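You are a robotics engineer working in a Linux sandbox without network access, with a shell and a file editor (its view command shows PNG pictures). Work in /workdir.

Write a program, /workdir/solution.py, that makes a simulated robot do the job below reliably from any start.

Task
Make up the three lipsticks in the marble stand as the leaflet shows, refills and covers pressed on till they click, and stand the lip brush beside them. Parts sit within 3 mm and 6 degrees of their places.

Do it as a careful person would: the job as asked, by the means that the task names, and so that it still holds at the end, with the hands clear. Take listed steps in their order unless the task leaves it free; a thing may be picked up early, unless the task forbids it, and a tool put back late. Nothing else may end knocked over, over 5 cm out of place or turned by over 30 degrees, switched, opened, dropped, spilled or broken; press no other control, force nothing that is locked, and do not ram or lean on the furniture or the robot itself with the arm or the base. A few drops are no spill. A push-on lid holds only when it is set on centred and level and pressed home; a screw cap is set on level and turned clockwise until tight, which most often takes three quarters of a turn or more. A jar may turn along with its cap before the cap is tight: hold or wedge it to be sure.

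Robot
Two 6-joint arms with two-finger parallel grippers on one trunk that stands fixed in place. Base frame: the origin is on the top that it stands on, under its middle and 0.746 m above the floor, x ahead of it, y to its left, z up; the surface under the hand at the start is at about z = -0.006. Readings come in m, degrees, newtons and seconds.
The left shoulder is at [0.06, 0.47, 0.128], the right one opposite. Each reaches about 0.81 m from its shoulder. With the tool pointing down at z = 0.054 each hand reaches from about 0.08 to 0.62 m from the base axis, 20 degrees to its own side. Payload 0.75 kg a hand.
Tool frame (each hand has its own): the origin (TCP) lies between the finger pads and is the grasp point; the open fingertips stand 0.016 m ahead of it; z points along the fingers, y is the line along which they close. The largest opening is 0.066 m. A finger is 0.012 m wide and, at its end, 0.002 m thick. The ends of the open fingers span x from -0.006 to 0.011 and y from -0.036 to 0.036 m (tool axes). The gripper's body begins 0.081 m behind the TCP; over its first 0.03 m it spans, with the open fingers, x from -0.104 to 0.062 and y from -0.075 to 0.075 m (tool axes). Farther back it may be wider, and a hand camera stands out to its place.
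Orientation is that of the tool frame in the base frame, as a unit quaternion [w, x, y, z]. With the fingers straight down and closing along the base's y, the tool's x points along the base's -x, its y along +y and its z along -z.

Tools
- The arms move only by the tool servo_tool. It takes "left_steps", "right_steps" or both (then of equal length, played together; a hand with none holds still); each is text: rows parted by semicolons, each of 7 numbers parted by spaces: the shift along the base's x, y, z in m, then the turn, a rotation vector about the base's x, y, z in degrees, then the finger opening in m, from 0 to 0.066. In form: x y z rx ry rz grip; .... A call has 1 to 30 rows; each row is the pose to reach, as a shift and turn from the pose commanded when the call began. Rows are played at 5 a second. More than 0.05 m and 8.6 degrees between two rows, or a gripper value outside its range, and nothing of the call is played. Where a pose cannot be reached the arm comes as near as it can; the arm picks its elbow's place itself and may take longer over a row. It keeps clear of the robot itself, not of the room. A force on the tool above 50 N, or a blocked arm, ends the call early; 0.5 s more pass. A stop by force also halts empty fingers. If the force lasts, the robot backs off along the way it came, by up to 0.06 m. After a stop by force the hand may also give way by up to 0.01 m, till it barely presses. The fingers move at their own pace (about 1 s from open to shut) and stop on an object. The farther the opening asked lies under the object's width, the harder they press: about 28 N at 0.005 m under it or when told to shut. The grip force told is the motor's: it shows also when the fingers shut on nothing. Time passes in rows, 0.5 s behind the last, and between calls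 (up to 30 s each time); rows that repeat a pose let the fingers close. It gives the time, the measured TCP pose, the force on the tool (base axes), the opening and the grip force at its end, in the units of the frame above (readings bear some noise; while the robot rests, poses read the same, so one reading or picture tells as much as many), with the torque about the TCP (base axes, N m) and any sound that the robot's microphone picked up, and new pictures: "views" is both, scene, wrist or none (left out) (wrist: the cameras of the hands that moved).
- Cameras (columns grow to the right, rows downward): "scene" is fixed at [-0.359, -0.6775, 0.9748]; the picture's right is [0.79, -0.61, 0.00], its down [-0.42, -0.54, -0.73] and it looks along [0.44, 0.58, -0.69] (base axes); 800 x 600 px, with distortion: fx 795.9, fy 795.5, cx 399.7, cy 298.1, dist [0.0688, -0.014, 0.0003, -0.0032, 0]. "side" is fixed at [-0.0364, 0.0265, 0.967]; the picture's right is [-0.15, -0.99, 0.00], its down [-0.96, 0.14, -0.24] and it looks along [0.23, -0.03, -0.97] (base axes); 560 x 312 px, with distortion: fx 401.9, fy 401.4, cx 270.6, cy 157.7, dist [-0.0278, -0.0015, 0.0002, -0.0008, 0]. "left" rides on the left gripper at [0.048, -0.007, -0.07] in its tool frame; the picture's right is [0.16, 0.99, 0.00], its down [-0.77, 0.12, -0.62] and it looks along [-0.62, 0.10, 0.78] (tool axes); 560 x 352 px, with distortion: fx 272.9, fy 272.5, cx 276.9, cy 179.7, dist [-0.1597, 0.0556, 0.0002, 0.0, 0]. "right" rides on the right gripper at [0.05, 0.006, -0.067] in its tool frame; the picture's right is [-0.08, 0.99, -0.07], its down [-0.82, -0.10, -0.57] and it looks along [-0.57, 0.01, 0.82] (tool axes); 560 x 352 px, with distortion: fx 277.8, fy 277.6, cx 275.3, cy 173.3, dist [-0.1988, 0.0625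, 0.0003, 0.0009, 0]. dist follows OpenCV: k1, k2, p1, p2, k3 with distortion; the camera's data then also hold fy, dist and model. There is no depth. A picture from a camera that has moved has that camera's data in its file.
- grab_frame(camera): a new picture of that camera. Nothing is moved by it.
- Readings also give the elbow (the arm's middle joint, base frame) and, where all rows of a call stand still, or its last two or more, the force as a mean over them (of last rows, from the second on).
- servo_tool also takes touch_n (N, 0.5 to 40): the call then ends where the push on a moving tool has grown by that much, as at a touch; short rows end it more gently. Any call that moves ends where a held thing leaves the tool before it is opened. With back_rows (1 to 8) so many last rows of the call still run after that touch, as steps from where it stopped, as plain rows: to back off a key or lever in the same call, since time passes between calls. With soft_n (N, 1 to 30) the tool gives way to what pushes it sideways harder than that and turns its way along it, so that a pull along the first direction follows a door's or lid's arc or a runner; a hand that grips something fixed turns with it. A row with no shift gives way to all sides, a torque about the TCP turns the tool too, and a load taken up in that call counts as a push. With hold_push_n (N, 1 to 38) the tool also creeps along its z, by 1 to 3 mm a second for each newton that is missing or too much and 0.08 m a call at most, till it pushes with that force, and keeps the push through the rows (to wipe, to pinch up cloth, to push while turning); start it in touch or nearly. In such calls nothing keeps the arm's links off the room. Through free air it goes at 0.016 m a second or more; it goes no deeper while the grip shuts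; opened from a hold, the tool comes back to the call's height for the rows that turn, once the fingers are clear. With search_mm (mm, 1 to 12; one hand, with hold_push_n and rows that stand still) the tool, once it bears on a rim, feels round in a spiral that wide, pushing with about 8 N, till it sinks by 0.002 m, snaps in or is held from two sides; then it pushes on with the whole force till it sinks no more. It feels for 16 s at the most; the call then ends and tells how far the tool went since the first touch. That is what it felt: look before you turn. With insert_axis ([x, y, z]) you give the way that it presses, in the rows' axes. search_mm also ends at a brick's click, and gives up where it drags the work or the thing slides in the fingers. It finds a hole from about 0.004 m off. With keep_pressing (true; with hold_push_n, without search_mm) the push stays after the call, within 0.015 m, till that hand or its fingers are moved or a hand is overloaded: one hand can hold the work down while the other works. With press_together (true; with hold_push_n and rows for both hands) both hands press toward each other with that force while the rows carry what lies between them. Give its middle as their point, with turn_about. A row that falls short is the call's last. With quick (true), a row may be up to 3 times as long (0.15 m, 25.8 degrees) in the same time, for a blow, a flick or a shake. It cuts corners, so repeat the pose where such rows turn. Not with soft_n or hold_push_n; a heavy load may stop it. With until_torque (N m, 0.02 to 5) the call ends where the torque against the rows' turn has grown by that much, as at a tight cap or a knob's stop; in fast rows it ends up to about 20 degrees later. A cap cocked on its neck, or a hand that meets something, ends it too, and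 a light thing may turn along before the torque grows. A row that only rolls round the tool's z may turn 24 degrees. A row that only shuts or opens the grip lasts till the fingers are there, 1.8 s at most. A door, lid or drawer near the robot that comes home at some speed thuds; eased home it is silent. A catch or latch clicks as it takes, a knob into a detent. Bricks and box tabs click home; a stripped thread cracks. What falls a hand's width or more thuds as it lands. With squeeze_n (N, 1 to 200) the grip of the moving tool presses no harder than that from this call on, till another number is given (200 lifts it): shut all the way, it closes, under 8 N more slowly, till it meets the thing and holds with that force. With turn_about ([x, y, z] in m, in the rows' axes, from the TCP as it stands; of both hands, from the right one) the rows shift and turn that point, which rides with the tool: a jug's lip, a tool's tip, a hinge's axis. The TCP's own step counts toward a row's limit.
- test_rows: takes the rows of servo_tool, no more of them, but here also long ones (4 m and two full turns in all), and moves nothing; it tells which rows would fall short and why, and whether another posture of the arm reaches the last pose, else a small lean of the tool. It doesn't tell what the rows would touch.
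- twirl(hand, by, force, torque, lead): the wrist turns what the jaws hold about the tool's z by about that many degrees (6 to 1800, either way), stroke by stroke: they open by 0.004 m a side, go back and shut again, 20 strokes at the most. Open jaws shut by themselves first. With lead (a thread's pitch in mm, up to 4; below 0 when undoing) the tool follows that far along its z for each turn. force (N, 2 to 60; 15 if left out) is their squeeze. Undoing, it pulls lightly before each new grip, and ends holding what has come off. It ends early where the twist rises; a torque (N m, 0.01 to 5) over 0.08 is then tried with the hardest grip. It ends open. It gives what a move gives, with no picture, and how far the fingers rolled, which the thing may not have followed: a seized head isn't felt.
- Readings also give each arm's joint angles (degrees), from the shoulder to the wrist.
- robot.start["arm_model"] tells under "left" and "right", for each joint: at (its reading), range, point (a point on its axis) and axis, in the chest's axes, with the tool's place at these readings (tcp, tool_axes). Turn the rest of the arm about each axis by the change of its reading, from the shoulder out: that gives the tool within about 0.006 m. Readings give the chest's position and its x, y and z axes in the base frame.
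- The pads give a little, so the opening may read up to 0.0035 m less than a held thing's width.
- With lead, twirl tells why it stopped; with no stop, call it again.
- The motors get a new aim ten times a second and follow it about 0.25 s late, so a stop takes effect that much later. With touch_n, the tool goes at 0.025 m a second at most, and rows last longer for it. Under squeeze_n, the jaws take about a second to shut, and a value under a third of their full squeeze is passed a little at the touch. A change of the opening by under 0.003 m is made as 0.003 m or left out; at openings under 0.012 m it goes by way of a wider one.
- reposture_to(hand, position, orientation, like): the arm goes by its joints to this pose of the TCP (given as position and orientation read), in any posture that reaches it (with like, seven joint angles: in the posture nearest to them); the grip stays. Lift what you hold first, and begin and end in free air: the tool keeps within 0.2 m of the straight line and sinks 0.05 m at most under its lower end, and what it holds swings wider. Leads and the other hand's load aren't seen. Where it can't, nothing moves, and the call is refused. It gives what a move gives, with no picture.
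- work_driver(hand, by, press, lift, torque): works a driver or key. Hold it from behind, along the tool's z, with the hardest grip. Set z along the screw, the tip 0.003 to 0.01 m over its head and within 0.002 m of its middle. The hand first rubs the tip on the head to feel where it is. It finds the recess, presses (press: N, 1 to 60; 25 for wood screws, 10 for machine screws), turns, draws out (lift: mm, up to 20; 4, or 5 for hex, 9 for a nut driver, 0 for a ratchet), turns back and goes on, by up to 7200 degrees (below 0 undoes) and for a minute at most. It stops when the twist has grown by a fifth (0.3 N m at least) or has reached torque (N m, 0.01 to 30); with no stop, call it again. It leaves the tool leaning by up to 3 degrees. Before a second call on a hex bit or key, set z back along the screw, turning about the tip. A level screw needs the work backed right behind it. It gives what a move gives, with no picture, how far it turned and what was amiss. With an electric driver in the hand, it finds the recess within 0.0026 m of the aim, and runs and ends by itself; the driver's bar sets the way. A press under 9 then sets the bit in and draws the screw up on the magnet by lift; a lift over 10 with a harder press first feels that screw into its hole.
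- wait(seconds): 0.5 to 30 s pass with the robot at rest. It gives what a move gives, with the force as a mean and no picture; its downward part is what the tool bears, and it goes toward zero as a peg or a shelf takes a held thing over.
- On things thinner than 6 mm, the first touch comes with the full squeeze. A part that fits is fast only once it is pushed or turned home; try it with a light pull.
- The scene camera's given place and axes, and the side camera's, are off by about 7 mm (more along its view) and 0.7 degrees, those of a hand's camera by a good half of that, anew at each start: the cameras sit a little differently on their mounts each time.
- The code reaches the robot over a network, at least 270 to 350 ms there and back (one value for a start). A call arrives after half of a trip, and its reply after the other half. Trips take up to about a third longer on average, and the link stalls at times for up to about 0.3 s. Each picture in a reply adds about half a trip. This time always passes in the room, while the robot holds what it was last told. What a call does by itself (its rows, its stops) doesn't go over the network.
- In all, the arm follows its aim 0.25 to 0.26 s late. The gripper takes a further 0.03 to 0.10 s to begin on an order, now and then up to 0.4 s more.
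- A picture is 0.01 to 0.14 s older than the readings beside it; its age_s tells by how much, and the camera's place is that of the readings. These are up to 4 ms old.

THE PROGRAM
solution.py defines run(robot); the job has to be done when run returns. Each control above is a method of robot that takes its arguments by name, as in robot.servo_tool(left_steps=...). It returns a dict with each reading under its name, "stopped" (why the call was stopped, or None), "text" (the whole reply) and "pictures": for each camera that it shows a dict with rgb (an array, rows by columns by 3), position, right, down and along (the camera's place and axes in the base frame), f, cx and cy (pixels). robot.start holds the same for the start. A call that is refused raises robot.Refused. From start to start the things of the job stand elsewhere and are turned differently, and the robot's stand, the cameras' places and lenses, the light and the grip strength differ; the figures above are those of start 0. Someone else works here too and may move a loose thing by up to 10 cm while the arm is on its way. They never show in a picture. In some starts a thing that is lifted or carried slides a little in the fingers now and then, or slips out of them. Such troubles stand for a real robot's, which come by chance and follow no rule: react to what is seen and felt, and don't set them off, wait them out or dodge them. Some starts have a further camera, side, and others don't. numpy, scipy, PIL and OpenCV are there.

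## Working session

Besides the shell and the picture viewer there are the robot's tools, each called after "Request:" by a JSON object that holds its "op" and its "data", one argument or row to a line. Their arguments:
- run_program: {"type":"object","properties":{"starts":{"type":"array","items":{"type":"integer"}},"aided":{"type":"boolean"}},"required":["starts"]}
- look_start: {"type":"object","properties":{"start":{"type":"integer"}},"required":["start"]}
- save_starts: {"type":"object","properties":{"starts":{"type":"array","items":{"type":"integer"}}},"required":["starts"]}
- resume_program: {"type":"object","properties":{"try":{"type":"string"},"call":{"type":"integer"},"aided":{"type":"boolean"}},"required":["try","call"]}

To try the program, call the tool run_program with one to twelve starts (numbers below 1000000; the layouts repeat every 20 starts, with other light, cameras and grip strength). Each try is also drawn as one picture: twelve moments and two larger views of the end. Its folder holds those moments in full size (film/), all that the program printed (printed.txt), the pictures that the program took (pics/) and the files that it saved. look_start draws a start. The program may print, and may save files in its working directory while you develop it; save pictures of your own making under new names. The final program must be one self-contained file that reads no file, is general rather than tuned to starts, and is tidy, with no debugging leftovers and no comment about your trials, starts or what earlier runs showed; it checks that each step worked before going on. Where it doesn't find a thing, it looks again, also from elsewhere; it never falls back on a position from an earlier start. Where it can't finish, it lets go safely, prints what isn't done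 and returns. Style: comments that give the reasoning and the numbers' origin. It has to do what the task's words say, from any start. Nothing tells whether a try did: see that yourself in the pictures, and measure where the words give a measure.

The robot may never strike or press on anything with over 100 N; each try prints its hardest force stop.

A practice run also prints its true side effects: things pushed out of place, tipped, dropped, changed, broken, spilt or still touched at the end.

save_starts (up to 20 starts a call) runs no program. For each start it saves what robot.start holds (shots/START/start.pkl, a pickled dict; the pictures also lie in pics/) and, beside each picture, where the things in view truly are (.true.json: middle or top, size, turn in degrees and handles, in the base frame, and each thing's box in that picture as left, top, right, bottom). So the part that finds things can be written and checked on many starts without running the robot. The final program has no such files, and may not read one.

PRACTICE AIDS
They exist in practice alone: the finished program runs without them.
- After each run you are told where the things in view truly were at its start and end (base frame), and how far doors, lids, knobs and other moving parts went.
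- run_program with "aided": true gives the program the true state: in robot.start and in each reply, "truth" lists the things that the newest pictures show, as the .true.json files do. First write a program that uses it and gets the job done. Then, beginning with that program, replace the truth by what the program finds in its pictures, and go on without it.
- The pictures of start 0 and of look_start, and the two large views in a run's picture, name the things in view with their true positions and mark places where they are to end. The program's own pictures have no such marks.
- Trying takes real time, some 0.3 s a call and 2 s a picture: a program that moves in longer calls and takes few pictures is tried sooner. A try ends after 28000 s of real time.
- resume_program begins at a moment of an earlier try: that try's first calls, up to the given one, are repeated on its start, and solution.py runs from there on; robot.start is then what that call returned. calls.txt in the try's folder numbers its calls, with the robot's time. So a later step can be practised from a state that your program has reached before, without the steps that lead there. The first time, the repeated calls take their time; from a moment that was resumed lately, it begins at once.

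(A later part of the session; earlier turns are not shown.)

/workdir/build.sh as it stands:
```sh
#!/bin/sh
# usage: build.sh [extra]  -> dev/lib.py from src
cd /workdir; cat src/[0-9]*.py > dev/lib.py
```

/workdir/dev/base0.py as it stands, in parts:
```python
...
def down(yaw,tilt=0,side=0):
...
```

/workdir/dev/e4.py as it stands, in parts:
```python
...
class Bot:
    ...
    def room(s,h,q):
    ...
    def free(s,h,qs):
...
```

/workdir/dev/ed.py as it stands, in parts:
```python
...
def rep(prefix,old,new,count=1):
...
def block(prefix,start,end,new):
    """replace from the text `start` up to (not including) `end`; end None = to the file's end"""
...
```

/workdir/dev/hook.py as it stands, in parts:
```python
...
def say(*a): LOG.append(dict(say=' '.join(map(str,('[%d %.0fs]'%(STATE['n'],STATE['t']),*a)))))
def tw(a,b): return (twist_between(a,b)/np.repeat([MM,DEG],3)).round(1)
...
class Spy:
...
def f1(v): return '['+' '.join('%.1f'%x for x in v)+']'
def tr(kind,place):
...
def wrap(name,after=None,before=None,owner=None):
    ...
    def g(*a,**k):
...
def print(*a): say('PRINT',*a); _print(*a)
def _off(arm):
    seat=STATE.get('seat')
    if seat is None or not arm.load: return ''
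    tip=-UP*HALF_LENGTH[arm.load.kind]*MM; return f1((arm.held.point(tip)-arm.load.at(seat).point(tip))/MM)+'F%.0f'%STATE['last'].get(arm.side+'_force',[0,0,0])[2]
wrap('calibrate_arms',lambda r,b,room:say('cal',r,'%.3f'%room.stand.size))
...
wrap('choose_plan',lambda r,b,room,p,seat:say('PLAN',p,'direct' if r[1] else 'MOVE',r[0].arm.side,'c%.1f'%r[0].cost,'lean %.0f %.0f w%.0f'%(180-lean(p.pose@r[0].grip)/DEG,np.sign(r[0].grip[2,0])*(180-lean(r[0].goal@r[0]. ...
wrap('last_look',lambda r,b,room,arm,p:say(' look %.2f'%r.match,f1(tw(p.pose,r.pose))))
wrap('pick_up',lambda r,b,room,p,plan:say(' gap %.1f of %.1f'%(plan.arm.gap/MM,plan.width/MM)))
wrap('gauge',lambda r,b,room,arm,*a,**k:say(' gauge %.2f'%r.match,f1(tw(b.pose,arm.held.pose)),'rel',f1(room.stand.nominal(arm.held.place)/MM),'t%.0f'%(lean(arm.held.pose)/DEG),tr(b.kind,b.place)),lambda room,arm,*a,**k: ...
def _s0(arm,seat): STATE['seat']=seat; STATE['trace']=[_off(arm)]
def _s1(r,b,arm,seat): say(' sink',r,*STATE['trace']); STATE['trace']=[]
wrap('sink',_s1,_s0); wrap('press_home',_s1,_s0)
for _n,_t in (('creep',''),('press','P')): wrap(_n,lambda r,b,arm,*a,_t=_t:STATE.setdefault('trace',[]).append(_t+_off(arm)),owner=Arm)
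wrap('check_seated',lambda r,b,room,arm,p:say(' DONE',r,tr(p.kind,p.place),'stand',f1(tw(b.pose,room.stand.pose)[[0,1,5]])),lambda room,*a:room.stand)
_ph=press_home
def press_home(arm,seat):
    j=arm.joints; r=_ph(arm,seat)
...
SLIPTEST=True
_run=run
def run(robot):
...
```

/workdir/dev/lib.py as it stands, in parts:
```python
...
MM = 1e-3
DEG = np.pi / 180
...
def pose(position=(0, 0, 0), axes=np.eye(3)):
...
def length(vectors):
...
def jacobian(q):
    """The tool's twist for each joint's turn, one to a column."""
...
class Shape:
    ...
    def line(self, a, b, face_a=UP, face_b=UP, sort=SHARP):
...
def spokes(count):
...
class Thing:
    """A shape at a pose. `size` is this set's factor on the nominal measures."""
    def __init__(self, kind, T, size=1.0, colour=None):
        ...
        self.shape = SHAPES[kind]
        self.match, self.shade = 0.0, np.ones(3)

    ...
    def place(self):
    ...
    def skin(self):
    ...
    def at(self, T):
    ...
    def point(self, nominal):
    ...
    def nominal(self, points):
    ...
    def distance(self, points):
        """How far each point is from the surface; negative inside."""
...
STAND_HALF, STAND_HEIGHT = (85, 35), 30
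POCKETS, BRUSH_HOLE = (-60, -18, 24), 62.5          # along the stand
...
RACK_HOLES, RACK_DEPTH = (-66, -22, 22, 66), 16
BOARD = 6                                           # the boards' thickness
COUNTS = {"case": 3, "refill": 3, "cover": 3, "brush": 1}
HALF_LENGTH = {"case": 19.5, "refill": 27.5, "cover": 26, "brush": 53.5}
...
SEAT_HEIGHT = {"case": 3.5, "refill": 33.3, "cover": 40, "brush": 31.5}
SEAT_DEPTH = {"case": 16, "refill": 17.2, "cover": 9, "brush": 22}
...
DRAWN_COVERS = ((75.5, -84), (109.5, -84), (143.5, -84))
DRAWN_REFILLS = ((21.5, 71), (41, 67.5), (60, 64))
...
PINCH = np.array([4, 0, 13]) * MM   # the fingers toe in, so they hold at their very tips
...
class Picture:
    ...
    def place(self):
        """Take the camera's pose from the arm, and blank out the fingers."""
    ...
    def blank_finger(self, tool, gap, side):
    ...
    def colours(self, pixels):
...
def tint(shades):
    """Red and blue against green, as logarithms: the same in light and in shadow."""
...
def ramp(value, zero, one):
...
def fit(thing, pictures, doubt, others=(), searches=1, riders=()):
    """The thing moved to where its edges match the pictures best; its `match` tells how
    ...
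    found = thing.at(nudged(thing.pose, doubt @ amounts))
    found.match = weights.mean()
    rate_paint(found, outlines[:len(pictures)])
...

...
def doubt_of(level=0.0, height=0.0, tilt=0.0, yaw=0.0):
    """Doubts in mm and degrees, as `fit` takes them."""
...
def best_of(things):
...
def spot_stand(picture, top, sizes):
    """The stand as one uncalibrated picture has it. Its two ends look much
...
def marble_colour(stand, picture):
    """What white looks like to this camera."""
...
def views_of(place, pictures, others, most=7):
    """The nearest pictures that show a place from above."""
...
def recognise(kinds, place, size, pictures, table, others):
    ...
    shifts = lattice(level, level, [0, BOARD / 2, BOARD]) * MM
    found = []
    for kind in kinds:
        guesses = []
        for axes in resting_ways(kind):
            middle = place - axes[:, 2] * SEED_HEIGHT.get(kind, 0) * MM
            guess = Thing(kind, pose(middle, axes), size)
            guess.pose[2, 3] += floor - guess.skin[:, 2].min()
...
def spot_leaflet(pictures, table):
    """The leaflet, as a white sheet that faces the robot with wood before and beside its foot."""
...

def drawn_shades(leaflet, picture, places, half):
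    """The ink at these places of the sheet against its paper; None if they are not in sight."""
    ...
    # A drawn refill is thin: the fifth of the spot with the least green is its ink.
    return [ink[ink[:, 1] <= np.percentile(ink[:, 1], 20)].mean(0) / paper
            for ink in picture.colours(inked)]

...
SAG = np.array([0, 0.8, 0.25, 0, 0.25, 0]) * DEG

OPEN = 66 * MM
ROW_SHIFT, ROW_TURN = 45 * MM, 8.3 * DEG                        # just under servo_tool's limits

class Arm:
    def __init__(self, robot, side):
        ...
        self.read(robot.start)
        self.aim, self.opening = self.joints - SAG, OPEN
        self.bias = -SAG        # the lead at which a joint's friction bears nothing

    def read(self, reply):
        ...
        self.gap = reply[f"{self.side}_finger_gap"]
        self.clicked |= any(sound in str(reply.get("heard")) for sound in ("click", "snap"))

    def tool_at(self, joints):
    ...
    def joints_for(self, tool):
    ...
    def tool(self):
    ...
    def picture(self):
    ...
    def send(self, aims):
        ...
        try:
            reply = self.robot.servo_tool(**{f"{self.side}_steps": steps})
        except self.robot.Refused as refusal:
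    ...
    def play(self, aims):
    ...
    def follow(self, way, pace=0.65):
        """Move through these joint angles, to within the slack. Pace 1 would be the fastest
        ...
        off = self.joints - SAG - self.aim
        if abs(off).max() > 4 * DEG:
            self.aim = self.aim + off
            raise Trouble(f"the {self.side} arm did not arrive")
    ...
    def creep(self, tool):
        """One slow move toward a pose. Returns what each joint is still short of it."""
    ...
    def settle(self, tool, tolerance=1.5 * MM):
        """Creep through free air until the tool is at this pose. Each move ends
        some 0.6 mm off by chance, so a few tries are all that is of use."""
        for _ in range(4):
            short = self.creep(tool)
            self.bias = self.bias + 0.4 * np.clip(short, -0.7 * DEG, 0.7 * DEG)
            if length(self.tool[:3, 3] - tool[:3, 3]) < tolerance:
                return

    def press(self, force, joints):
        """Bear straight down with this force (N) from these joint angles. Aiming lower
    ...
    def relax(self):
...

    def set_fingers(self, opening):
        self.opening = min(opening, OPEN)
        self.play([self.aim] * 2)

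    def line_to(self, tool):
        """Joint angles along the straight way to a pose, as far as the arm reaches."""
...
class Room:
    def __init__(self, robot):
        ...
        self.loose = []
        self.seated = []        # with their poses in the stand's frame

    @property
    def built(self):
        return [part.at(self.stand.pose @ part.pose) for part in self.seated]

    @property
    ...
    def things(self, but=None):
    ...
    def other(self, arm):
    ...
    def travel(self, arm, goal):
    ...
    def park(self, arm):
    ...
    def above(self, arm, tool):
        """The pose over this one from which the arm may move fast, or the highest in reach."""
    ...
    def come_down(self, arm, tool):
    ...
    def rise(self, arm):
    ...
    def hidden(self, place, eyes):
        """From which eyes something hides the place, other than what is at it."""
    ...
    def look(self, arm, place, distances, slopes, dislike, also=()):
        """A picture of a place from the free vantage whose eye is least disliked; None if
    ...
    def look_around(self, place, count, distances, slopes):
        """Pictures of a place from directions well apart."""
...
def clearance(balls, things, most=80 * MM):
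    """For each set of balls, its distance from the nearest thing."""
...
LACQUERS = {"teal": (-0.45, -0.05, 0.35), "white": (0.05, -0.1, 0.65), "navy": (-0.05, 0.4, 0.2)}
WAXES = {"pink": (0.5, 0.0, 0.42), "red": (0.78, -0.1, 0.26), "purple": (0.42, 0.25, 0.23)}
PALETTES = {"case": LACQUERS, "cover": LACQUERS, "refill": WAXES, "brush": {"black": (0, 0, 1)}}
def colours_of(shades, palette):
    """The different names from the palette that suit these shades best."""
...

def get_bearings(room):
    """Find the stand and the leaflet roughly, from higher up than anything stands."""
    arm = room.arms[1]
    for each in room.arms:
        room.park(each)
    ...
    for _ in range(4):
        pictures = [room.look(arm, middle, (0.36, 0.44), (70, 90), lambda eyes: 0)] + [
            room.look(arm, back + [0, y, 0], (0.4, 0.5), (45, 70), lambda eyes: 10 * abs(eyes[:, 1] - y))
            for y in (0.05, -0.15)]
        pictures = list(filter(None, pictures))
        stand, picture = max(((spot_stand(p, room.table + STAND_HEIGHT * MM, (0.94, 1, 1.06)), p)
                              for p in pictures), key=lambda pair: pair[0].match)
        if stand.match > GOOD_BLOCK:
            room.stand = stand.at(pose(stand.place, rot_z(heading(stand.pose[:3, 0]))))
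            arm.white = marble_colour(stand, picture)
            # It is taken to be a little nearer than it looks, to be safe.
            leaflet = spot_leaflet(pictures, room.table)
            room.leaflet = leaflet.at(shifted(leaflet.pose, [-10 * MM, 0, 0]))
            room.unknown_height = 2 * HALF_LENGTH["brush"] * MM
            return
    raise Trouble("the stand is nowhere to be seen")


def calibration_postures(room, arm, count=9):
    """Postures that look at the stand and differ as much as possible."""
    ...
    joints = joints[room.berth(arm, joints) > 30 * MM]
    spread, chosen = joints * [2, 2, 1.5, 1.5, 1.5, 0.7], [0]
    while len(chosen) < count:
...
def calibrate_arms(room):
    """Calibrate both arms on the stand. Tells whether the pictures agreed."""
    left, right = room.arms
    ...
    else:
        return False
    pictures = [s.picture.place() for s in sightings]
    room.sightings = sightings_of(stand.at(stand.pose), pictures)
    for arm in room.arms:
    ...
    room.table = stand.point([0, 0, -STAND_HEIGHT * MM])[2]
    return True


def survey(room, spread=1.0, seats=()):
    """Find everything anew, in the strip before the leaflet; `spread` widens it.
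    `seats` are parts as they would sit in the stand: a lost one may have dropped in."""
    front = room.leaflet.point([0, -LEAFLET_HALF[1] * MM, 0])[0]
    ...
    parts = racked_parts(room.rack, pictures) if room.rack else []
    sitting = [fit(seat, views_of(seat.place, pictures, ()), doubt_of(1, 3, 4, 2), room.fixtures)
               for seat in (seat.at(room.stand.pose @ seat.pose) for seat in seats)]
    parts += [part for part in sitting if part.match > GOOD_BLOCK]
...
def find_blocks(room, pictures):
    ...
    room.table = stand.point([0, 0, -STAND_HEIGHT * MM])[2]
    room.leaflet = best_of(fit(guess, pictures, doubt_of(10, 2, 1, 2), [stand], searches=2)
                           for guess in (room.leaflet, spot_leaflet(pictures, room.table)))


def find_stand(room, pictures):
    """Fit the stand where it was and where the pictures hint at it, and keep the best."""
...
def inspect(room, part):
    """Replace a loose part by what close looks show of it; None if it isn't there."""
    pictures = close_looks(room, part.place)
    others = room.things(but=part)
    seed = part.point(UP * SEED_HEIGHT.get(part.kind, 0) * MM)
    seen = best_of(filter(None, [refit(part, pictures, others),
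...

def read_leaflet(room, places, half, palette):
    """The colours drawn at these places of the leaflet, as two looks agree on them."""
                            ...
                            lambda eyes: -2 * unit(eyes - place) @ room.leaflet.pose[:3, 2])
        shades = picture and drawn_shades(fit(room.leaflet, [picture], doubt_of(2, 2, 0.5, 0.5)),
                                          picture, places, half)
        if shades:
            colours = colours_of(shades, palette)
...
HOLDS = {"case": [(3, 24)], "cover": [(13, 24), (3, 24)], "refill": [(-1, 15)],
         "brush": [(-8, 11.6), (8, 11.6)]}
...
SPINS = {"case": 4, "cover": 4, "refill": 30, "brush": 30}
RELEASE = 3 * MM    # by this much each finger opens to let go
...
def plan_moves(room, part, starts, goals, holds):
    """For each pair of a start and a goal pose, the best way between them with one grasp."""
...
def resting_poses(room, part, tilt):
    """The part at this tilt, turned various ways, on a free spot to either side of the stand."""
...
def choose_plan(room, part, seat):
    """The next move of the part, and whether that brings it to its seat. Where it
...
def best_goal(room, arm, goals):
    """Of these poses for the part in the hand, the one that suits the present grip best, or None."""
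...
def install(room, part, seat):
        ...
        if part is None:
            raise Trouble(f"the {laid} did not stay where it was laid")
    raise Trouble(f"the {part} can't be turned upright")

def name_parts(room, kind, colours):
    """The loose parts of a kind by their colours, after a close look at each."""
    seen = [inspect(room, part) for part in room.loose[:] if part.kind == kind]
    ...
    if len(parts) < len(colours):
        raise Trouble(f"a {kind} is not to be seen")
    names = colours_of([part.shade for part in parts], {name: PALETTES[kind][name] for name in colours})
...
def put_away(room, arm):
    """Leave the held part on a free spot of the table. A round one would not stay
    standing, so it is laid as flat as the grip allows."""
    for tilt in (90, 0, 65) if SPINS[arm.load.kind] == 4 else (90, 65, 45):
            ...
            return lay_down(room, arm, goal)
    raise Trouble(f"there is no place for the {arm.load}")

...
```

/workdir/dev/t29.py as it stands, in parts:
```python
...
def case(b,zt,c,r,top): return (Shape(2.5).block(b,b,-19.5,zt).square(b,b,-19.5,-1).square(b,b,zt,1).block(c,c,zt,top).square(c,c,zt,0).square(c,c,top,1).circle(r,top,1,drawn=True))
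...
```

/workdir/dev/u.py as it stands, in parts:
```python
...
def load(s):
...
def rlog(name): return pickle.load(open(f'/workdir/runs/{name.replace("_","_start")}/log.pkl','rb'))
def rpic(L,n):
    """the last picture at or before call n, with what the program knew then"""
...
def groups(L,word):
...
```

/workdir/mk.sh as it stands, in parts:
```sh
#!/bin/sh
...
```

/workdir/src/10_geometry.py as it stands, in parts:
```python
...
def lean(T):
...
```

View /workdir/v/a.png

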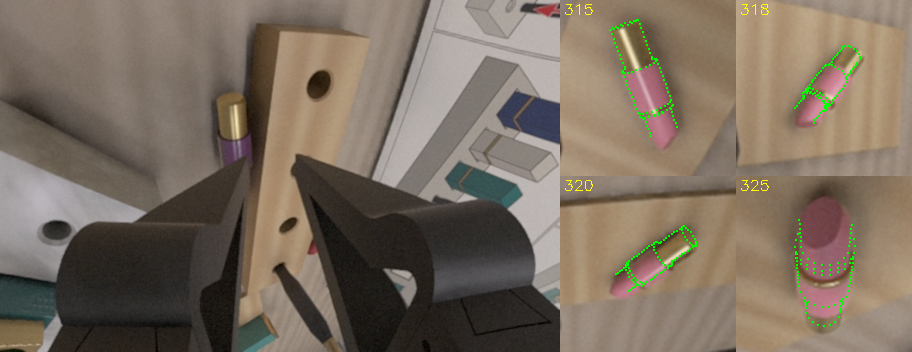

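```bash
cd /workdir/dev; export OMP_NUM_THREADS=1 OPENBLAS_NUM_THREADS=1; cat > e.py <<'E'
from ed import *
# edge-only match
rep('30','self.match, self.shade = 0.0, np.ones(3)','''# How well its last fit matched the pictures: by the edges alone, and with the paints.
        self.edge_match = self.match = 0.0
        self.shade = np.ones(3)''')
rep('45','found.match = weights.mean()','found.edge_match = found.match = weights.mean()')
# arm
rep('60','''        self.aim, self.opening = self.joints - SAG, OPEN
''','''        self.aim, self.opening, self.squeeze = self.joints - SAG, OPEN, FULL_SQUEEZE
''')
rep('60','OPEN = 66 * MM\n','OPEN, FULL_SQUEEZE = 66 * MM, 200\n')
rep('60','''        self.clicked |= any(sound in str(reply.get("heard")) for sound in ("click", "snap"))
''','''        self.force = length(np.array(reply[f"{self.side}_force"]))
        # A push fit snaps as it takes, and pops if it comes off again.
        heard = str(reply.get("heard"))
        self.clicked = (self.clicked or "snap" in heard or "click" in heard) and "pop" not in heard
''')
rep('60','''**{f"{self.side}_steps": steps})''','''**{f"{self.side}_steps": steps}, squeeze_n=self.squeeze)''')
rep('60','''        if abs(off).max() > 4 * DEG:
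''','''        miss = jacobian(self.joints) @ off
        if length(miss[:3]) > 35 * MM or length(miss[3:]) > 6 * DEG:
''')
rep('60','''        """Creep through free air until the tool is at this pose. Each move ends
        some 0.6 mm off by chance, so a few tries are all that is of use."""
        for _ in range(4):
            short = self.creep(tool)
            self.bias = self.bias + 0.4 * np.clip(short, -0.7 * DEG, 0.7 * DEG)
            if length(self.tool[:3, 3] - tool[:3, 3]) < tolerance:
                return
''','''        """Creep until the tool is at this pose; tells whether the way was free. Each move
        ends some 0.6 mm off by chance, so a few tries are all that is of use."""
        for _ in range(4):
            short = np.clip(self.creep(tool), -0.7 * DEG, 0.7 * DEG)
            # In free air the bias stays within a degree; more would only press on an obstacle.
            self.bias = np.clip(self.bias + 0.4 * short, -SAG - DEG, -SAG + DEG)
            miss = length(self.tool[:3, 3] - tool[:3, 3])
            if miss < tolerance:
                break
        return miss < 5 * MM
''')
rep('60','''    def set_fingers(self, opening):
        self.opening = min(opening, OPEN)
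        self.play([self.aim] * 2)''','''    def set_fingers(self, opening, squeeze=FULL_SQUEEZE):
        self.opening, self.squeeze = min(opening, OPEN), squeeze
        self.play([self.aim] * (2 if squeeze == FULL_SQUEEZE else 8))''')
# leaflet
rep('53','''def drawn_shades(''','''def fit_leaflet(guesses, pictures, doubt, others):
    """The leaflet near one of the guesses. Its long edges fit as well when it is off
    sideways, so the fit starts from several places along them."""
    starts = [guess.at(guess.pose @ pose([aside * MM, 0, 0])) for guess in guesses for aside in range(-75, 76, 25)]
    return best_of(fit(start, pictures, doubt, others, searches=2) for start in starts)


def drawn_shades(''')
rep('53','''    return [ink[ink[:, 1] <= np.percentile(ink[:, 1], 20)].mean(0) / paper
            for ink in picture.colours(inked)]''','''    return [ink[ink[:, 1] <= np.percentile(ink[:, 1], 20)].mean(0) / paper
            for ink in picture.colours(inked)]''')
rep('70','''    room.leaflet = best_of(fit(guess, pictures, doubt_of(10, 2, 1, 2), [stand], searches=2)
                           for guess in (room.leaflet, spot_leaflet(pictures, room.table)))
''','''    room.leaflet = fit_leaflet([room.leaflet, spot_leaflet(pictures, room.table)], pictures,
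                               doubt_of(10, 2, 1, 2), [stand])
''')
E
python e.py; cd ..; ./build.sh; cd dev; cat > t.py <<'E'
import sys,time; from u import *
from lib import *
np.set_printoptions(precision=2)
for run in sys.argv[1:]:
    L=rlog(run); g=groups(L,'survey')[0][:16]; R=sum(groups(L,'read_leaflet'),[]); 
    cal={}
    for d in L:
        if 'cal' in d and d['n']>g[-1]: cal.setdefault(d['side'],d['cal'])
    P=[rpic(L,n) for n in g]
    for p in P: p.arm.zeros,p.arm.mount,p.arm.foot=cal[p.arm.side][:3]; p.place()
    r=rpic(L,R[0]); lf=lambda p:[t for t in p.things if t.kind=='leaflet'][0]; t0=time.time(); sp=spot_leaflet(P,r.d['table'])
    new=fit_leaflet([lf(P[0]),sp],P,doubt_of(10,2,1,2),[r.stand])
    print(run,'%.0fs %.2f'%(time.time()-t0,new.match),*[(new.nominal(k.place)/MM).round() for k in(lf(P[0]),sp,lf(r))],end=' ')
    for n in R:
        p=rpic(L,n)
        for k in ([new,lf(r)] if run=='012_7' else [new]):
            f=fit(k,[p],doubt_of(2,2,.5,.5)); out=''
            for pl,h,pal in ((DRAWN_COVERS,5,LACQUERS),(DRAWN_REFILLS,8,WAXES)):
                s=drawn_shades(f,p,pl,h)
                if s: c=colours_of(s,pal); out+='/%.2f'%max(length(np.subtract([*tint(a),.5*np.log(a[1])],[*pal[b][:2],.5*np.log(pal[b][2])])) for a,b in zip(s,c))
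                else: out+='/-'
            print('%.2f'%f.match+out,end=' ')
    print()
E
python t.py 012_{7,0,1,4,6} & python t.py 012_{8,9,12,14,17,18} > /tmp/o; wait; cat /tmp/o
```

```text
012_7 2s 0.73 [ 53.  -0. -14.] [85. -3. -1.] [46.  1.  1.] 0.78/-/- 0.31/0.48/- 0.72/-/- 0.31/0.48/- 0.70/0.28/- 0.42/0.49/0.85 0.73/0.28/- 0.51/-/0.80 
012_0 3s 0.71 [ 10. -18.  26.] [ 9. -4. -1.] [ 0. -0.  0.] 0.74/0.38/0.21 0.72/0.38/- 0.90/-/0.25 0.89/-/0.25 
012_1 3s 0.70 [ 6.  2. -9.] [-8. -4.  0.] [0. 0. 0.] 0.77/0.35/- 0.79/0.36/- 0.84/-/0.24 0.83/-/0.26 
012_4 3s 0.69 [19. -7.  2.] [15. -1. -6.] [-0. -0.  1.] 0.78/0.42/- 0.80/0.43/- 0.85/-/0.44 0.68/0.43/0.44 
012_6 3s 0.70 [83. -2. -7.] [ 1. -2. -4.] [0. 0. 0.] 0.75/0.37/- 0.75/0.36/- 0.93/-/0.27 0.93/-/0.24 
012_8 2s 0.69 [ -5. -13.  24.] [ 8. -6.  3.] [ 0. -0.  0.] 0.80/0.25/- 0.78/0.28/- 0.87/-/0.20 0.87/-/0.19 
012_9 2s 0.70 [  8. -10.   2.] [11. -2. -5.] [-1. -2. -2.] 0.73/0.58/- 0.75/0.53/- 0.90/-/0.39 0.91/-/0.39 
012_12 3s 0.70 [ -2. -14.  20.] [11. -4.  1.] [ 0. -0. -0.] 0.76/0.37/- 0.78/0.36/0.24 0.77/-/0.32 0.91/-/0.27 
012_14 3s 0.70 [-16.  -7.   4.] [-2. -5.  3.] [-0.  0. -0.] 0.76/0.27/0.18 0.74/0.23/0.19 0.80/-/- 0.77/0.28/0.18 0.87/-/0.18 
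012_17 3s 0.70 [  9. -17.  29.] [-4. -1. -7.] [-0.  0. -0.] 0.70/0.50/- 0.70/0.47/- 0.74/0.50/0.35 0.72/-/0.33 
012_18 3s 0.72 [ 28. -15.  11.] [-6. -2. -3.] [0. 0. 0.] 0.77/0.46/- 0.75/0.50/- 0.92/-/0.20 0.92/-/0.18 
```

```bash
cd /workdir/dev; export OMP_NUM_THREADS=1 OPENBLAS_NUM_THREADS=1; cat > ../src/80_handling.py <<'E'


# ---------------------------------------------------------------------------
# Picking a part up and putting it down
# ---------------------------------------------------------------------------

def clear_height(part, tool):
    """How far the hand has to rise from this pose for its fingertips to clear the part."""
    return part.skin[:, 2].max() - carry(tool, PINCH)[2] + 10 * MM


def last_look(room, arm, part):
    """The part as the hand sees it just before it takes hold."""
    pictures = [arm.picture()]
    refit_rack(room, pictures, part.place)
    seen = fit(part, pictures, doubt_of(1.5, 0.5, 0, 3), room.things(but=part))
    if seen.edge_match < GOOD_PART or length(seen.place - part.place) > 5 * MM:
        raise Trouble(f"the {part} is no longer where it was")
    return seen


def sidestep(room, arm, part, grasp):
    """The least shift along the line of closing that gets the fingertips 3 mm clear of other things."""
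    balls = arm.balls(arm.joints_for(grasp), arm.opening)
    shifts = np.outer(sorted(range(-8, 9), key=abs), grasp[:, 1] * [1, 1, 0, 0]) * MM
    gaps = clearance(balls[balls[:, 3] == 0] + shifts[:, None], room.things(but=part), 3 * MM)
    return shifts[gaps.argmax(), :3]


def reach(room, part, plan):
    """Bring the open fingers round the part. Returns the part as it was last seen."""
    arm = plan.arm
    room.park(room.other(arm))
    arm.opening = plan.opening
    # From 35 mm up, the camera has the part in sight however the hand leans.
    over = max(35 * MM, clear_height(part, part.pose @ plan.grip))
    room.come_down(arm, shifted(part.pose @ plan.grip, over * UP))
    seen = last_look(room, arm, part)
    grasp = seen.pose @ plan.grip
    aside = sidestep(room, arm, part, grasp)
    arm.settle(shifted(grasp, aside + (over - 10 * MM) * UP), 2 * MM)
    if aside.any() and lean(part.pose) > 60 * DEG:
        # The fingertip would land on the rack or the stand. So it dips in beside
        # them, to just over the lying part, and eases them aside from there.
        dip = shifted(grasp, (plan.width / 2 + 3 * MM) * UP)
        arm.settle(shifted(dip, aside))
        arm.settle(dip)
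    if not arm.settle(grasp):
        raise Trouble(f"the fingers are held up over the {part}")
    return seen


def pick_up(room, part, plan):
    arm = plan.arm
    seen = reach(room, part, plan)
    arm.set_fingers(0)
    # The gap reads up to 3.5 mm under a held thing's width.
    if not -4.5 * MM < arm.gap - plan.width < 3.5 * MM:
        raise Trouble(f"the fingers missed the {part}")
    # Closing centres the part between the fingers and squares it to them.
    meant = inverse(plan.grip)
    off = twist_between(meant, inverse(arm.tool) @ seen.pose) * [1, 0, 1, 0, 1, 0]
    arm.load, arm.load_gap = part.at(nudged(meant, off)), arm.gap
    room.loose.remove(part)
    arm.creep(shifted(seen.pose @ plan.grip, (RACK_DEPTH + 6) * MM * UP))
    room.rise(arm)


def draw_off(room, arm, part):
    """Open the fingers and draw them up off the part."""
    arm.relax()
    wide = arm.gap + 16 * MM
    roomy = clearance(arm.balls(arm.joints, wide), room.things(but=part)) > 2 * MM
    arm.set_fingers(wide if roomy else arm.gap + MM + 2 * RELEASE)
    arm.creep(shifted(arm.tool, clear_height(part, arm.tool) * UP))
    room.rise(arm)


def let_go(room, arm, where):
    """Leave the held part, which is at this pose. Returns it."""
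    part, arm.load = arm.load.at(where), None
    room.loose.append(part)
    draw_off(room, arm, part)
    return part


def lay_down(room, arm, goal):
    """Leave the held part on the table at this pose. On a board, the arm gives way by its height."""
    tool = goal @ inverse(arm.load.pose)
    room.come_down(arm, shifted(tool, 25 * MM * UP))
    arm.settle(shifted(tool, (BOARD + 3) * MM * UP), 2 * MM)
    arm.creep(tool)
    return let_go(room, arm, arm.held.pose)
E
cat > ../src/85_inserting.py <<'E'


# ---------------------------------------------------------------------------
# Setting a part in. It finds its way in from about 1 mm off, so the other
# hand's camera watches from the side, and the last of the way is felt.
# ---------------------------------------------------------------------------

LANDINGS = 18       # enough to feel over all that lies within 3 mm
# The parts that click, and where fingertips can bear on them from above, given like HOLDS:
# 3 mm over the cover's top, and over the ledge round the refill's wax.
LEDGES = {"refill": [(15, 12)], "cover": [(31.5, 6)]}


def tool_over(arm, seat, height):
    return shifted(seat, height * UP) @ inverse(arm.load.pose)


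def foot_offset(arm, seat):
    """Where the held part's lower end is, from where it will be when seated."""
    foot = -HALF_LENGTH[arm.load.kind] * MM * UP
    return arm.held.point(foot) - arm.load.at(seat).point(foot)


def post_watcher(room, arm, seat, depth, former_eyes):
    """Aim the other hand's camera at the rim, past this hand's fingers and from a new side.
    It looks along their line of closing, since a part shifts and swings across that line."""
    rim = arm.load.at(seat).point(-HALF_LENGTH[arm.load.kind] * MM * UP) + depth * UP
    place = rim + 15 * MM * UP
    tool = tool_over(arm, seat, depth)
    hand = arm.balls(arm.joints_for(tool), arm.gap, bare=True)

    def dislike(eyes):
        sights, offsets = unit(eyes - place), hand[:, :3] - place
        passes = np.sqrt(abs(length(offsets) ** 2 - np.maximum(sights @ offsets.T, 0) ** 2)) - hand[:, 3]
        return (3 * room.hidden(rim + 3 * MM * UP, eyes) + 4 * ramp(passes.min(1), 12 * MM, 2 * MM)
                - 2 * abs(unit(sights * [1, 1, 0]) @ tool[:3, 1])
                + sum(2 * (sights @ unit(eye - place) > 0.9) for eye in former_eyes))

    sweep = [arm.balls(arm.joints_for(tool_over(arm, seat, up * MM)), arm.gap) for up in range(0, 61, 15)]
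    picture = room.look(room.other(arm), place, (0.17, 0.32), (15, 55), dislike, sweep)
    if picture is None:
        raise Trouble("the other hand finds no place to watch from")
    former_eyes.append(picture.eye)
    if not anchor(room, picture, arm.held):
        raise Trouble("the stand has moved")


def anchor(room, picture, held):
    """Correct a picture's pose by the stand in it, so that it measures against the stand.
    Tells whether the stand is where it was taken to be."""
    seen = fit(room.stand, [picture], doubt_of(1.5, 0.7, 0.2, 0.5), [held], riders=room.seated)
    there = seen.match > GOOD_PART and length(seen.place - room.stand.place) < 6 * MM
    if there:
        picture.camera = room.stand.pose @ inverse(seen.pose) @ picture.camera
    return there


def gauge(room, arm):
    """Measure with both cameras how the part sits in the fingers."""
    held = arm.held
    pictures = own, side = arm.picture(), room.other(arm).picture()
    side.blank_finger(arm.tool, arm.gap, np.sign(carry(inverse(arm.tool), side.eye)[1]))
    anchor(room, own, held)
    if not anchor(room, side, held):
        raise Trouble("the stand has moved")
    square = SPINS[held.kind] == 4
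    seen = fit(held, pictures, doubt_of(0.8, 0.8, 1.2, square), room.fixtures)
    slid = fit(held, pictures, doubt_of(3, 3, 6, 3 * square), room.fixtures, searches=2)
    if slid.edge_match > seen.edge_match + 0.06:
        seen = slid
    if seen.edge_match < GOOD_PART:
        raise Trouble(f"the {held} can't be made out in the fingers")
    arm.load = held.at(inverse(arm.tool) @ seen.pose)
    return seen


def sink(arm, goal):
    """Lower the part to this pose in steps of 4 mm. Where it catches, a light push
    slides it down a chamfer, though not off a rim. Tells whether it got there."""
    stalls, height = 0, foot_offset(arm, goal)[2]
    while stalls < 3 and not arm.clicked and height > (3 if stalls else 1.5) * MM:
        if stalls == 2:
            arm.press(7, arm.joints)
        else:
            arm.creep(tool_over(arm, goal, max(height - 4 * MM, -MM)))
        before, height = height, foot_offset(arm, goal)[2]
        stalls = stalls + 1 if before - height < MM else 0
    return arm.clicked or height < 5 * MM


def likeliest(misses):
    """Where the seat most likely is, from where the cameras have it (to about 1.3 mm),
    after the part has met a rim at each of these offsets."""
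    span = np.linspace(-4, 4, 33) * MM
    offsets = lattice(span, span, [0])
    odds = np.exp(-length(offsets) / (1.3 * MM))
    for miss in misses:
        odds *= 1 - 0.9 * np.exp(-0.5 * (length(offsets[:, :2] - miss[:2]) / MM) ** 2)
    return offsets[odds.argmax()]


def feel_in(room, arm, seat, rim, end, new_view):
    """Bring the held part past a rim and down to `end`; both are heights over its seat."""
    misses = []
    for landing in range(1, LANDINGS + 1):
        arm.settle(tool_over(arm, seat, rim + 6 * MM))
        # Each view errs in its own way.
        if landing % 5 == 0:
            new_view()
        gauge(room, arm)
        aimed = shifted(seat, likeliest(misses))
        arm.settle(tool_over(arm, aimed, rim + 2.5 * MM), MM)
        arm.clicked = False
        if sink(arm, shifted(aimed, end * UP)):
            return
        misses.append(foot_offset(arm, seat))
    raise Trouble(f"the {arm.load} does not go in")


def press_home(arm, way):
    """Press ever harder until it clicks, which it has to within this `way` down. A push
    fit takes up to about 28 N; with the joints' friction, that reads as up to 39."""
    joints, floor = arm.joints, arm.tool[2, 3] - way
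    for force in range(5, 36, 3):
        if arm.clicked or arm.force > 39 or arm.tool[2, 3] < floor:
            return
        arm.press(force, joints)


def press_from_above(room, part):
    """Press a part home with the fingertips, where they slid down its sides. Tells whether it clicked."""
    plan, = plan_moves(room, part, [part.pose], [part.pose], LEDGES)
    if plan.cost == np.inf:
        return False
    arm = plan.arm
    reach(room, part, plan)
    arm.clicked = False
    # The fingers only come to rest on the wax.
    arm.set_fingers(0, squeeze=2)
    arm.creep(shifted(arm.tool, -3 * MM * UP))
    press_home(arm, 6 * MM)
    draw_off(room, arm, part)
    return arm.clicked


def sits_right(room, seat, pictures):
    """Whether the pictures show a part within the task's 3 mm and 6 degrees of its seat."""
    part = room.on_stand(seat)
    others = [room.stand] + [room.on_stand(other) for other in room.seated if other is not seat]
    seen = max((fit(part, pictures, doubt_of(0.5, 0.7, 1, 1) * wider, others) for wider in (1, 3)),
               key=lambda seen: seen.edge_match)
    off = twist_between(part.pose, seen.pose)
    return seen.edge_match > GOOD_PART and length(off[:3]) < 3 * MM and length(off[3:5]) < 6 * DEG


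def check_seated(room, seat):
    """Look with both cameras where the stand now is, and whether the part sits in it."""
    pictures = [arm.picture() for arm in room.arms]
    room.stand = fit(room.stand, pictures, doubt_of(2, 0, 0, 1), room.built + [room.on_stand(seat)])
    return sits_right(room, seat, pictures)


def set_in(room, arm, seat, goal):
    """Bring the held part to its seat, press it home if it clicks, and leave it there.
    `goal` is the seat's pose in the room, spun to suit the grip."""
    part = arm.load.at(goal)
    depth = SEAT_DEPTH[part.kind] * part.size * MM
    tops = [t.skin[:, 2].max() for t in room.built if length((t.place - part.place)[:2]) < 10 * MM]
    first_rim = max([depth, *(tops - part.skin[:, 2].min())])
    new_view = partial(post_watcher, room, arm, goal, depth, [])
    room.park(room.other(arm))
    room.travel(arm, arm.joints_for(room.above(arm, tool_over(arm, goal, first_rim + 10 * MM))))
    new_view()
    # The part may have slid down in the fingers, so it is first gauged from well above.
    arm.follow(arm.line_to(tool_over(arm, goal, first_rim + 18 * MM)), 0.3)
    gauge(room, arm)
    if part.kind == "cover":
        feel_in(room, arm, goal, first_rim, depth + 8 * MM, new_view)
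    feel_in(room, arm, goal, depth, 0, new_view)
    if part.kind in LEDGES:
        press_home(arm, foot_offset(arm, goal)[2] + 2.5 * MM)
    part = let_go(room, arm, goal)
    home = check_seated(room, seat)
    if part.kind in LEDGES:
        part.pose = room.on_stand(seat).pose
        home = arm.clicked or home and press_from_above(room, part)
    if not home:
        raise Trouble(f"the {part} is not home")
    room.loose.remove(part)
    room.seated.append(seat)
    room.park(room.other(arm))
E
cat > e.py <<'E'
from ed import *
rep('65','''        self.seated = []        # with their poses in the stand's frame

    @property
    def built(self):
        return [part.at(self.stand.pose @ part.pose) for part in self.seated]
''','''        # The parts as the leaflet has them, with their poses in the stand's frame, and those that are in.
        self.seats, self.seated = [], []

    def on_stand(self, seat):
        return seat.at(self.stand.pose @ seat.pose)

    @property
    def built(self):
        return list(map(self.on_stand, self.seated))

    @property
    def next_seats(self):
        """The seats that are still to be filled in the leaflet's present step."""
        empty = [seat for seat in self.seats if seat not in self.seated]
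        return [seat for seat in empty if seat.kind == empty[0].kind]
''')
rep('70','''def survey(room, spread=1.0, seats=()):
    """Find everything anew, in the strip before the leaflet; `spread` widens it.
    `seats` are parts as they would sit in the stand: a lost one may have dropped in."""''','''def survey(room, spread=1.0):
    """Find everything anew, in the strip before the leaflet; `spread` widens it."""''')
rep('70','''    sitting = [fit(seat, views_of(seat.place, pictures, ()), doubt_of(1, 3, 4, 2), room.fixtures)
               for seat in (seat.at(room.stand.pose @ seat.pose) for seat in seats)]''','''    # A part that was lost may have dropped into a seat.
    sitting = [fit(seat, views_of(seat.place, pictures, ()), doubt_of(1, 3, 4, 2), room.fixtures)
               for seat in map(room.on_stand, room.next_seats)]''')
rep('70','''    found = []
    for guess in (room.stand, spotted, spotted.at(spotted.pose @ pose(axes=rot_z(np.pi)))):
        contents = [part.at(guess.pose @ part.pose) for part in room.seated]
        found.append(fit(guess, pictures, doubt_of(2, 0, 0, 2), contents))
    room.stand = best_of(found)
''','''    stand = best_of(fit(guess, pictures, doubt_of(2, 0, 0, 2), riders=room.seated)
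                    for guess in (room.stand, spotted, spotted.at(spotted.pose @ pose(axes=rot_z(np.pi)))))
    if stand.match < GOOD_PART:
        raise Trouble("the stand is nowhere to be seen")
    room.stand = stand


def refit_rack(room, pictures, place):
    """Follow the rack in close looks at a place beside it: it is light, and gives way to a finger."""
    if room.rack and room.rack.distance(place) < 40 * MM:
        seen = fit(room.rack, pictures, doubt_of(2, 0, 0, 1.5), room.loose)
        if seen.match > GOOD_BLOCK:
            room.rack = seen
''')
rep('70','''    others = room.things(but=part)
    seed =''','''    refit_rack(room, pictures, part.place)
    others = room.things(but=part)
    seed =''')
rep('70','''        shades = picture and drawn_shades(fit(room.leaflet, [picture], doubt_of(2, 2, 0.5, 0.5)),
                                          picture, places, half)
''','''        sheet = picture and fit(room.leaflet, [picture], doubt_of(2, 2, 0.5, 0.5))
        # From this close, the sheet matches by 0.7 or more; slid along its edges, by up to 0.5.
        shades = sheet and sheet.match > 0.6 and drawn_shades(sheet, picture, places, half)
''')
rep('70','''    """Calibrate both arms on the stand. Tells whether the pictures agreed."""''','''    """Calibrate both arms on the stand."""''')
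rep('70','''    else:
        return False
''','''    else:
        raise Trouble("the pictures of the stand do not agree")
''')
rep('70','''    return True


def survey''','''

def survey''')
rep('70','''    spread, chosen = joints''','''    if len(joints) < count:
        raise Trouble(f"the {arm.side} hand finds too few places to see the stand from")
    spread, chosen = joints''')
block('70','    for _ in range(4):\n        pictures = [room.look(arm, middle','def calibration_postures','''    pictures = [room.look(arm, middle, (0.36, 0.44), (70, 90), lambda eyes: 0)] + [
        room.look(arm, back + [0, y, 0], (0.4, 0.5), (45, 70), lambda eyes, y=y: 10 * abs(eyes[:, 1] - y))
        for y in np.array([-0.05, 0.15]) * np.sign(arm.shoulder[1])]
    pictures = list(filter(None, pictures))
    stands = [spot_stand(p, room.table + STAND_HEIGHT * MM, (0.94, 1, 1.06)) for p in pictures]
    stand = best_of(stands)
    if not stand or stand.match < GOOD_BLOCK:
        raise Trouble("the stand is nowhere to be seen")
    room.stand = stand.at(pose(stand.place, rot_z(heading(stand.pose[:3, 0]))))
    arm.white = marble_colour(stand, pictures[stands.index(stand)])
    # The leaflet is taken to be a little nearer than it looks, to be safe.
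    leaflet = spot_leaflet(pictures, room.table)
    room.leaflet = leaflet.at(shifted(leaflet.pose, [-10 * MM, 0, 0]))
    room.unknown_height = 2 * HALF_LENGTH["brush"] * MM


''')
rep('70','''def get_bearings(room):''','def get_bearings(room, arm):')
rep('70','''    arm = room.arms[1]
''','')
E
python e.py; cat > ../src/90_job.py <<'E'


# ---------------------------------------------------------------------------
# The job
# ---------------------------------------------------------------------------

ATTEMPTS = 8    # in a row, without a further part going in


def install(room, part, seat):
    """Bring a loose part to its seat."""
    for _ in range(3):
        plan, direct = choose_plan(room, part, room.on_stand(seat).pose)
        pick_up(room, part, plan)
        if direct:
            return set_in(room, plan.arm, seat, plan.goal)
        laid = lay_down(room, plan.arm, plan.goal)
        part = inspect(room, laid)
        if part is None:
            raise Trouble(f"the {laid} did not stay where it was laid")
    raise Trouble(f"the {part} can't be turned upright")


def name_parts(room, kind, colours):
    """The loose parts of a kind by their colours, after a close look at each."""
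    seen = [inspect(room, part) for part in room.loose[:] if part.kind == kind]
    parts = sorted(filter(None, seen), key=lambda part: -part.match)[:len(colours)]
    if len(parts) < len(colours):
        raise Trouble(f"a {kind} is not to be seen")
    names = colours_of([part.shade for part in parts], {name: PALETTES[kind][name] for name in colours})
    for part, name in zip(parts, names):
        part.colour = name
    return dict(zip(names, parts))


def back_off(room):
    """Get the hands up and away, keeping hold of what they still hold."""
    for arm in sorted(room.arms, key=lambda arm: arm.tool[2, 3]):
        with suppress(Trouble):
            arm.relax()
        with suppress(Trouble):
            if not arm.load:
                arm.set_fingers(max(arm.opening, arm.gap + 8 * MM))
            room.rise(arm)
    # Either arm may be in the other's way at first.
    for arm in 2 * room.arms:
        with suppress(Trouble):
            room.park(arm)


def put_away(room, arm):
    """Leave the held part on a free spot of the table. A round one would not stay
    standing, so it is laid as flat as the grip allows."""
    for tilt in (90, 0, 65) if SPINS[arm.load.kind] == 4 else (90, 65, 45):
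        goal = best_goal(room, arm, resting_poses(room, arm.load, tilt * DEG))
        if goal is not None:
            room.park(room.other(arm))
            return lay_down(room, arm, goal)
    raise Trouble(f"there is no place for the {arm.load}")


def read_seats(room):
    """The parts in the order of the leaflet's steps. It shows the colours from
    the far end of the stand to the brush's; a cover matches its case."""
    lacquers = read_leaflet(room, DRAWN_COVERS, 5, LACQUERS)
    waxes = read_leaflet(room, DRAWN_REFILLS, 8, WAXES)
    steps = (("case", lacquers, POCKETS), ("refill", waxes, POCKETS),
             ("cover", lacquers, POCKETS), ("brush", ["black"], [BRUSH_HOLE]))
    size = room.stand.size
    return [Thing(kind, pose(np.array([x, 0, SEAT_HEIGHT[kind]]) * size * MM), size, colour)
            for kind, colours, places in steps for colour, x in zip(colours, places)]


def work(room, attempt):
    """Look over the table and do the rest of the job. Each attempt goes about it a little differently."""
    if not room.sightings:
        get_bearings(room, room.arms[attempt % 2 - 1])
        calibrate_arms(room)
    survey(room, 1.35 if attempt % 3 == 2 else 1)
    room.seats = room.seats or read_seats(room)
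    for arm in room.arms:
        if arm.load:
            seat, = (seat for seat in room.next_seats if seat.colour == arm.load.colour)
            goal = best_goal(room, arm, [room.on_stand(seat).pose])
            # A part that keeps failing gets a fresh grip.
            if goal is None or attempt % 3 == 0:
                put_away(room, arm)
            else:
                set_in(room, arm, seat, goal)
    while room.next_seats:
        # The order changes, in case one part is in another's way.
        seats = np.roll(room.next_seats, attempt)
        parts = name_parts(room, seats[0].kind, [seat.colour for seat in seats])
        for seat in seats:
            install(room, parts[seat.colour], seat)


def report(room):
    """Take a last look at the stand, and print what isn't done."""
    astray = []
    with suppress(Trouble):
        if room.seated:
            pictures = room.look_around(room.stand.place + 30 * MM * UP, 3, (0.22, 0.3), (25, 55))
            find_stand(room, pictures)
            # A refill can't be seen under its cover.
            astray = [seat for seat in room.seated
                      if seat.kind != "refill" and not sits_right(room, seat, pictures)]
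    undone = [str(seat) for seat in room.seats if seat not in room.seated or seat in astray]
    if undone or not room.seats:
        print(f"Not in place: {', '.join(undone) or 'all parts'}.")
    else:
        print("The three lipsticks are made up, and the brush stands beside them.")


def run(robot):
    room = Room(robot)
    attempt = 0
    while attempt < ATTEMPTS:
        before = len(room.seated)
        try:
            work(room, attempt)
            break
        except Trouble as trouble:
            print(f"Setback: {trouble}.")
            back_off(room)
        attempt = 1 if len(room.seated) > before else attempt + 1
    for arm in room.arms:
        if arm.load:
            with suppress(Trouble):
                put_away(room, arm)
    report(room)
    back_off(room)
E
head -22 ../src/10_geometry.py
```

```text
import itertools
from contextlib import suppress
from dataclasses import dataclass

import cv2
import numpy as np
from scipy.ndimage import gaussian_filter, gaussian_filter1d, maximum_filter, maximum_filter1d
from scipy.optimize import least_squares
from scipy.spatial.distance import cdist
from scipy.spatial.transform import Rotation

MM = 1e-3
DEG = np.pi / 180
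UP = np.array([0.0, 0.0, 1.0])


class Trouble(Exception):
    """A step did not work out; the message says how."""


# ---------------------------------------------------------------------------
# Poses (4 x 4 matrices)
```

```bash
cd /workdir/dev; export OMP_NUM_THREADS=1 OPENBLAS_NUM_THREADS=1; cat > e.py <<'E'
from ed import *
rep('10','from dataclasses import dataclass\n','from dataclasses import dataclass\nfrom functools import partial\n')
rep('80','    aside = sidestep(room, arm, part, grasp)\n','    aside = sidestep(room, arm, part, grasp) * (lean(part.pose) > 60 * DEG)\n')
rep('80','if aside.any() and lean(part.pose) > 60 * DEG:','if aside.any():')
rep('90','''            # A refill can't be seen under its cover.
            astray = [seat for seat in room.seated
                      if seat.kind != "refill" and not sits_right(room, seat, pictures)]''','''            # A cover that has clicked stands for its whole lipstick.
            astray = [seat for seat in room.seated
                      if seat.kind in ("cover", "brush") and not sits_right(room, seat, pictures)]''')
rep('hook.py',"wrap('sink',_s1,_s0); wrap('press_home',_s1,_s0)","""wrap('sink',_s1,_s0)
def _p0(arm,way): STATE['z0']=arm.tool[:3,3].copy(); STATE['trace']=[_off(arm)]
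def _p1(r,b,arm,way): say(' press',arm.clicked,'gap %.1f'%(arm.gap/MM),*STATE['trace']); STATE['trace']=[]
wrap('press_home',_p1,_p0)
wrap('sidestep',lambda r,*a:r.any() and say(' sidestep',f1(r/MM)))""")
rep('hook.py',"    if seat is None or not arm.load: return ''\n","    if seat is None or not arm.load: return f1((arm.tool[:3,3]-STATE.get('z0',0))/MM)+'F%.0f'%arm.force\n")
block('hook.py',"wrap('check_seated'","_run=run","""wrap('check_seated',lambda r,b,room,p:say(' DONE',r,tr(p.kind,room.on_stand(p).place),'stand',f1(tw(b.pose,room.stand.pose)[[0,1,5]])),lambda room,*a:room.stand)
_ph=press_home
def press_home(arm,way):
    if TOPTEST and arm.load and len(STATE['room'].seated) in (3,5,7): return
    _ph(arm,way)
TOPTEST=True
""")
rep('hook.py',"' gauge %.2f'%r.match","' gauge %.2f'%r.edge_match")
rep('hook.py',"' look %.2f'%r.match","' look %.2f'%r.edge_match")
E
python e.py; cd ..; ./build.sh; ./mk.sh dev/hook.py; python -c "import solution"; cd dev; python t35.py 012_7; python - <<'E'
from u import *
from lib import *
# last looks: edge match on the part, and on the same spot with the part's pose moved off by 20-40 mm
A=[];B=[]; rng=np.random.default_rng(0)
for r in (0,1,4,6,7,8,9,12,14,17,18):
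    L=rlog('012_%d'%r)
    for d in L:
        if 'pic' in d and 'last_look' in d['stack']:
            p=rpic(L,d['n']); tip=carry(d['tools'][d['side']][0],PINCH)-[0,0,.035]; part=min((t for t in p.things if t.kind in COUNTS),key=lambda t:t.distance(tip)); o=[t for t in p.things if t is not part]
            A.append(fit(part,[p],doubt_of(1.5,.5,0,3),o).edge_match)
            q=part.at(shifted(part.pose,spokes(12)[rng.integers(12)]*.035)); f=fit(q,[p],doubt_of(1.5,.5,0,3),o); B.append(f.edge_match*(length(f.place-q.place)<.005))
print(np.sort(A)[:12].round(2),np.sort(B)[-25:].round(2),len(A))
E
```

```text
012_7 16s size 1.022/1.024 stand 0.77 rack 0.71 leaf 0.72 br0.83 ca0.77 co0.76 re0.75 ca0.73 co0.72 re0.69 co0.63 re0.58 ca0.54 br0.32
  err [7 0 0] [7 3 0] [6 0 0] [7 0 0] [9 2 0] [5 0 0] [7 0 1] [6 1 0] [ 9  2 -2] [8 1 0] [-311    7  -55]
[0.39 0.4  0.44 0.45 0.46 0.48 0.48 0.49 0.5  0.5  0.51 0.51] [0.19 0.19 0.2  0.2  0.2  0.22 0.22 0.23 0.25 0.25 0.25 0.25 0.25 0.25 0.27 0.29 0.29 0.33 0.34 0.34 0.38 0.46 0.47 0.49 0.58] 134
```

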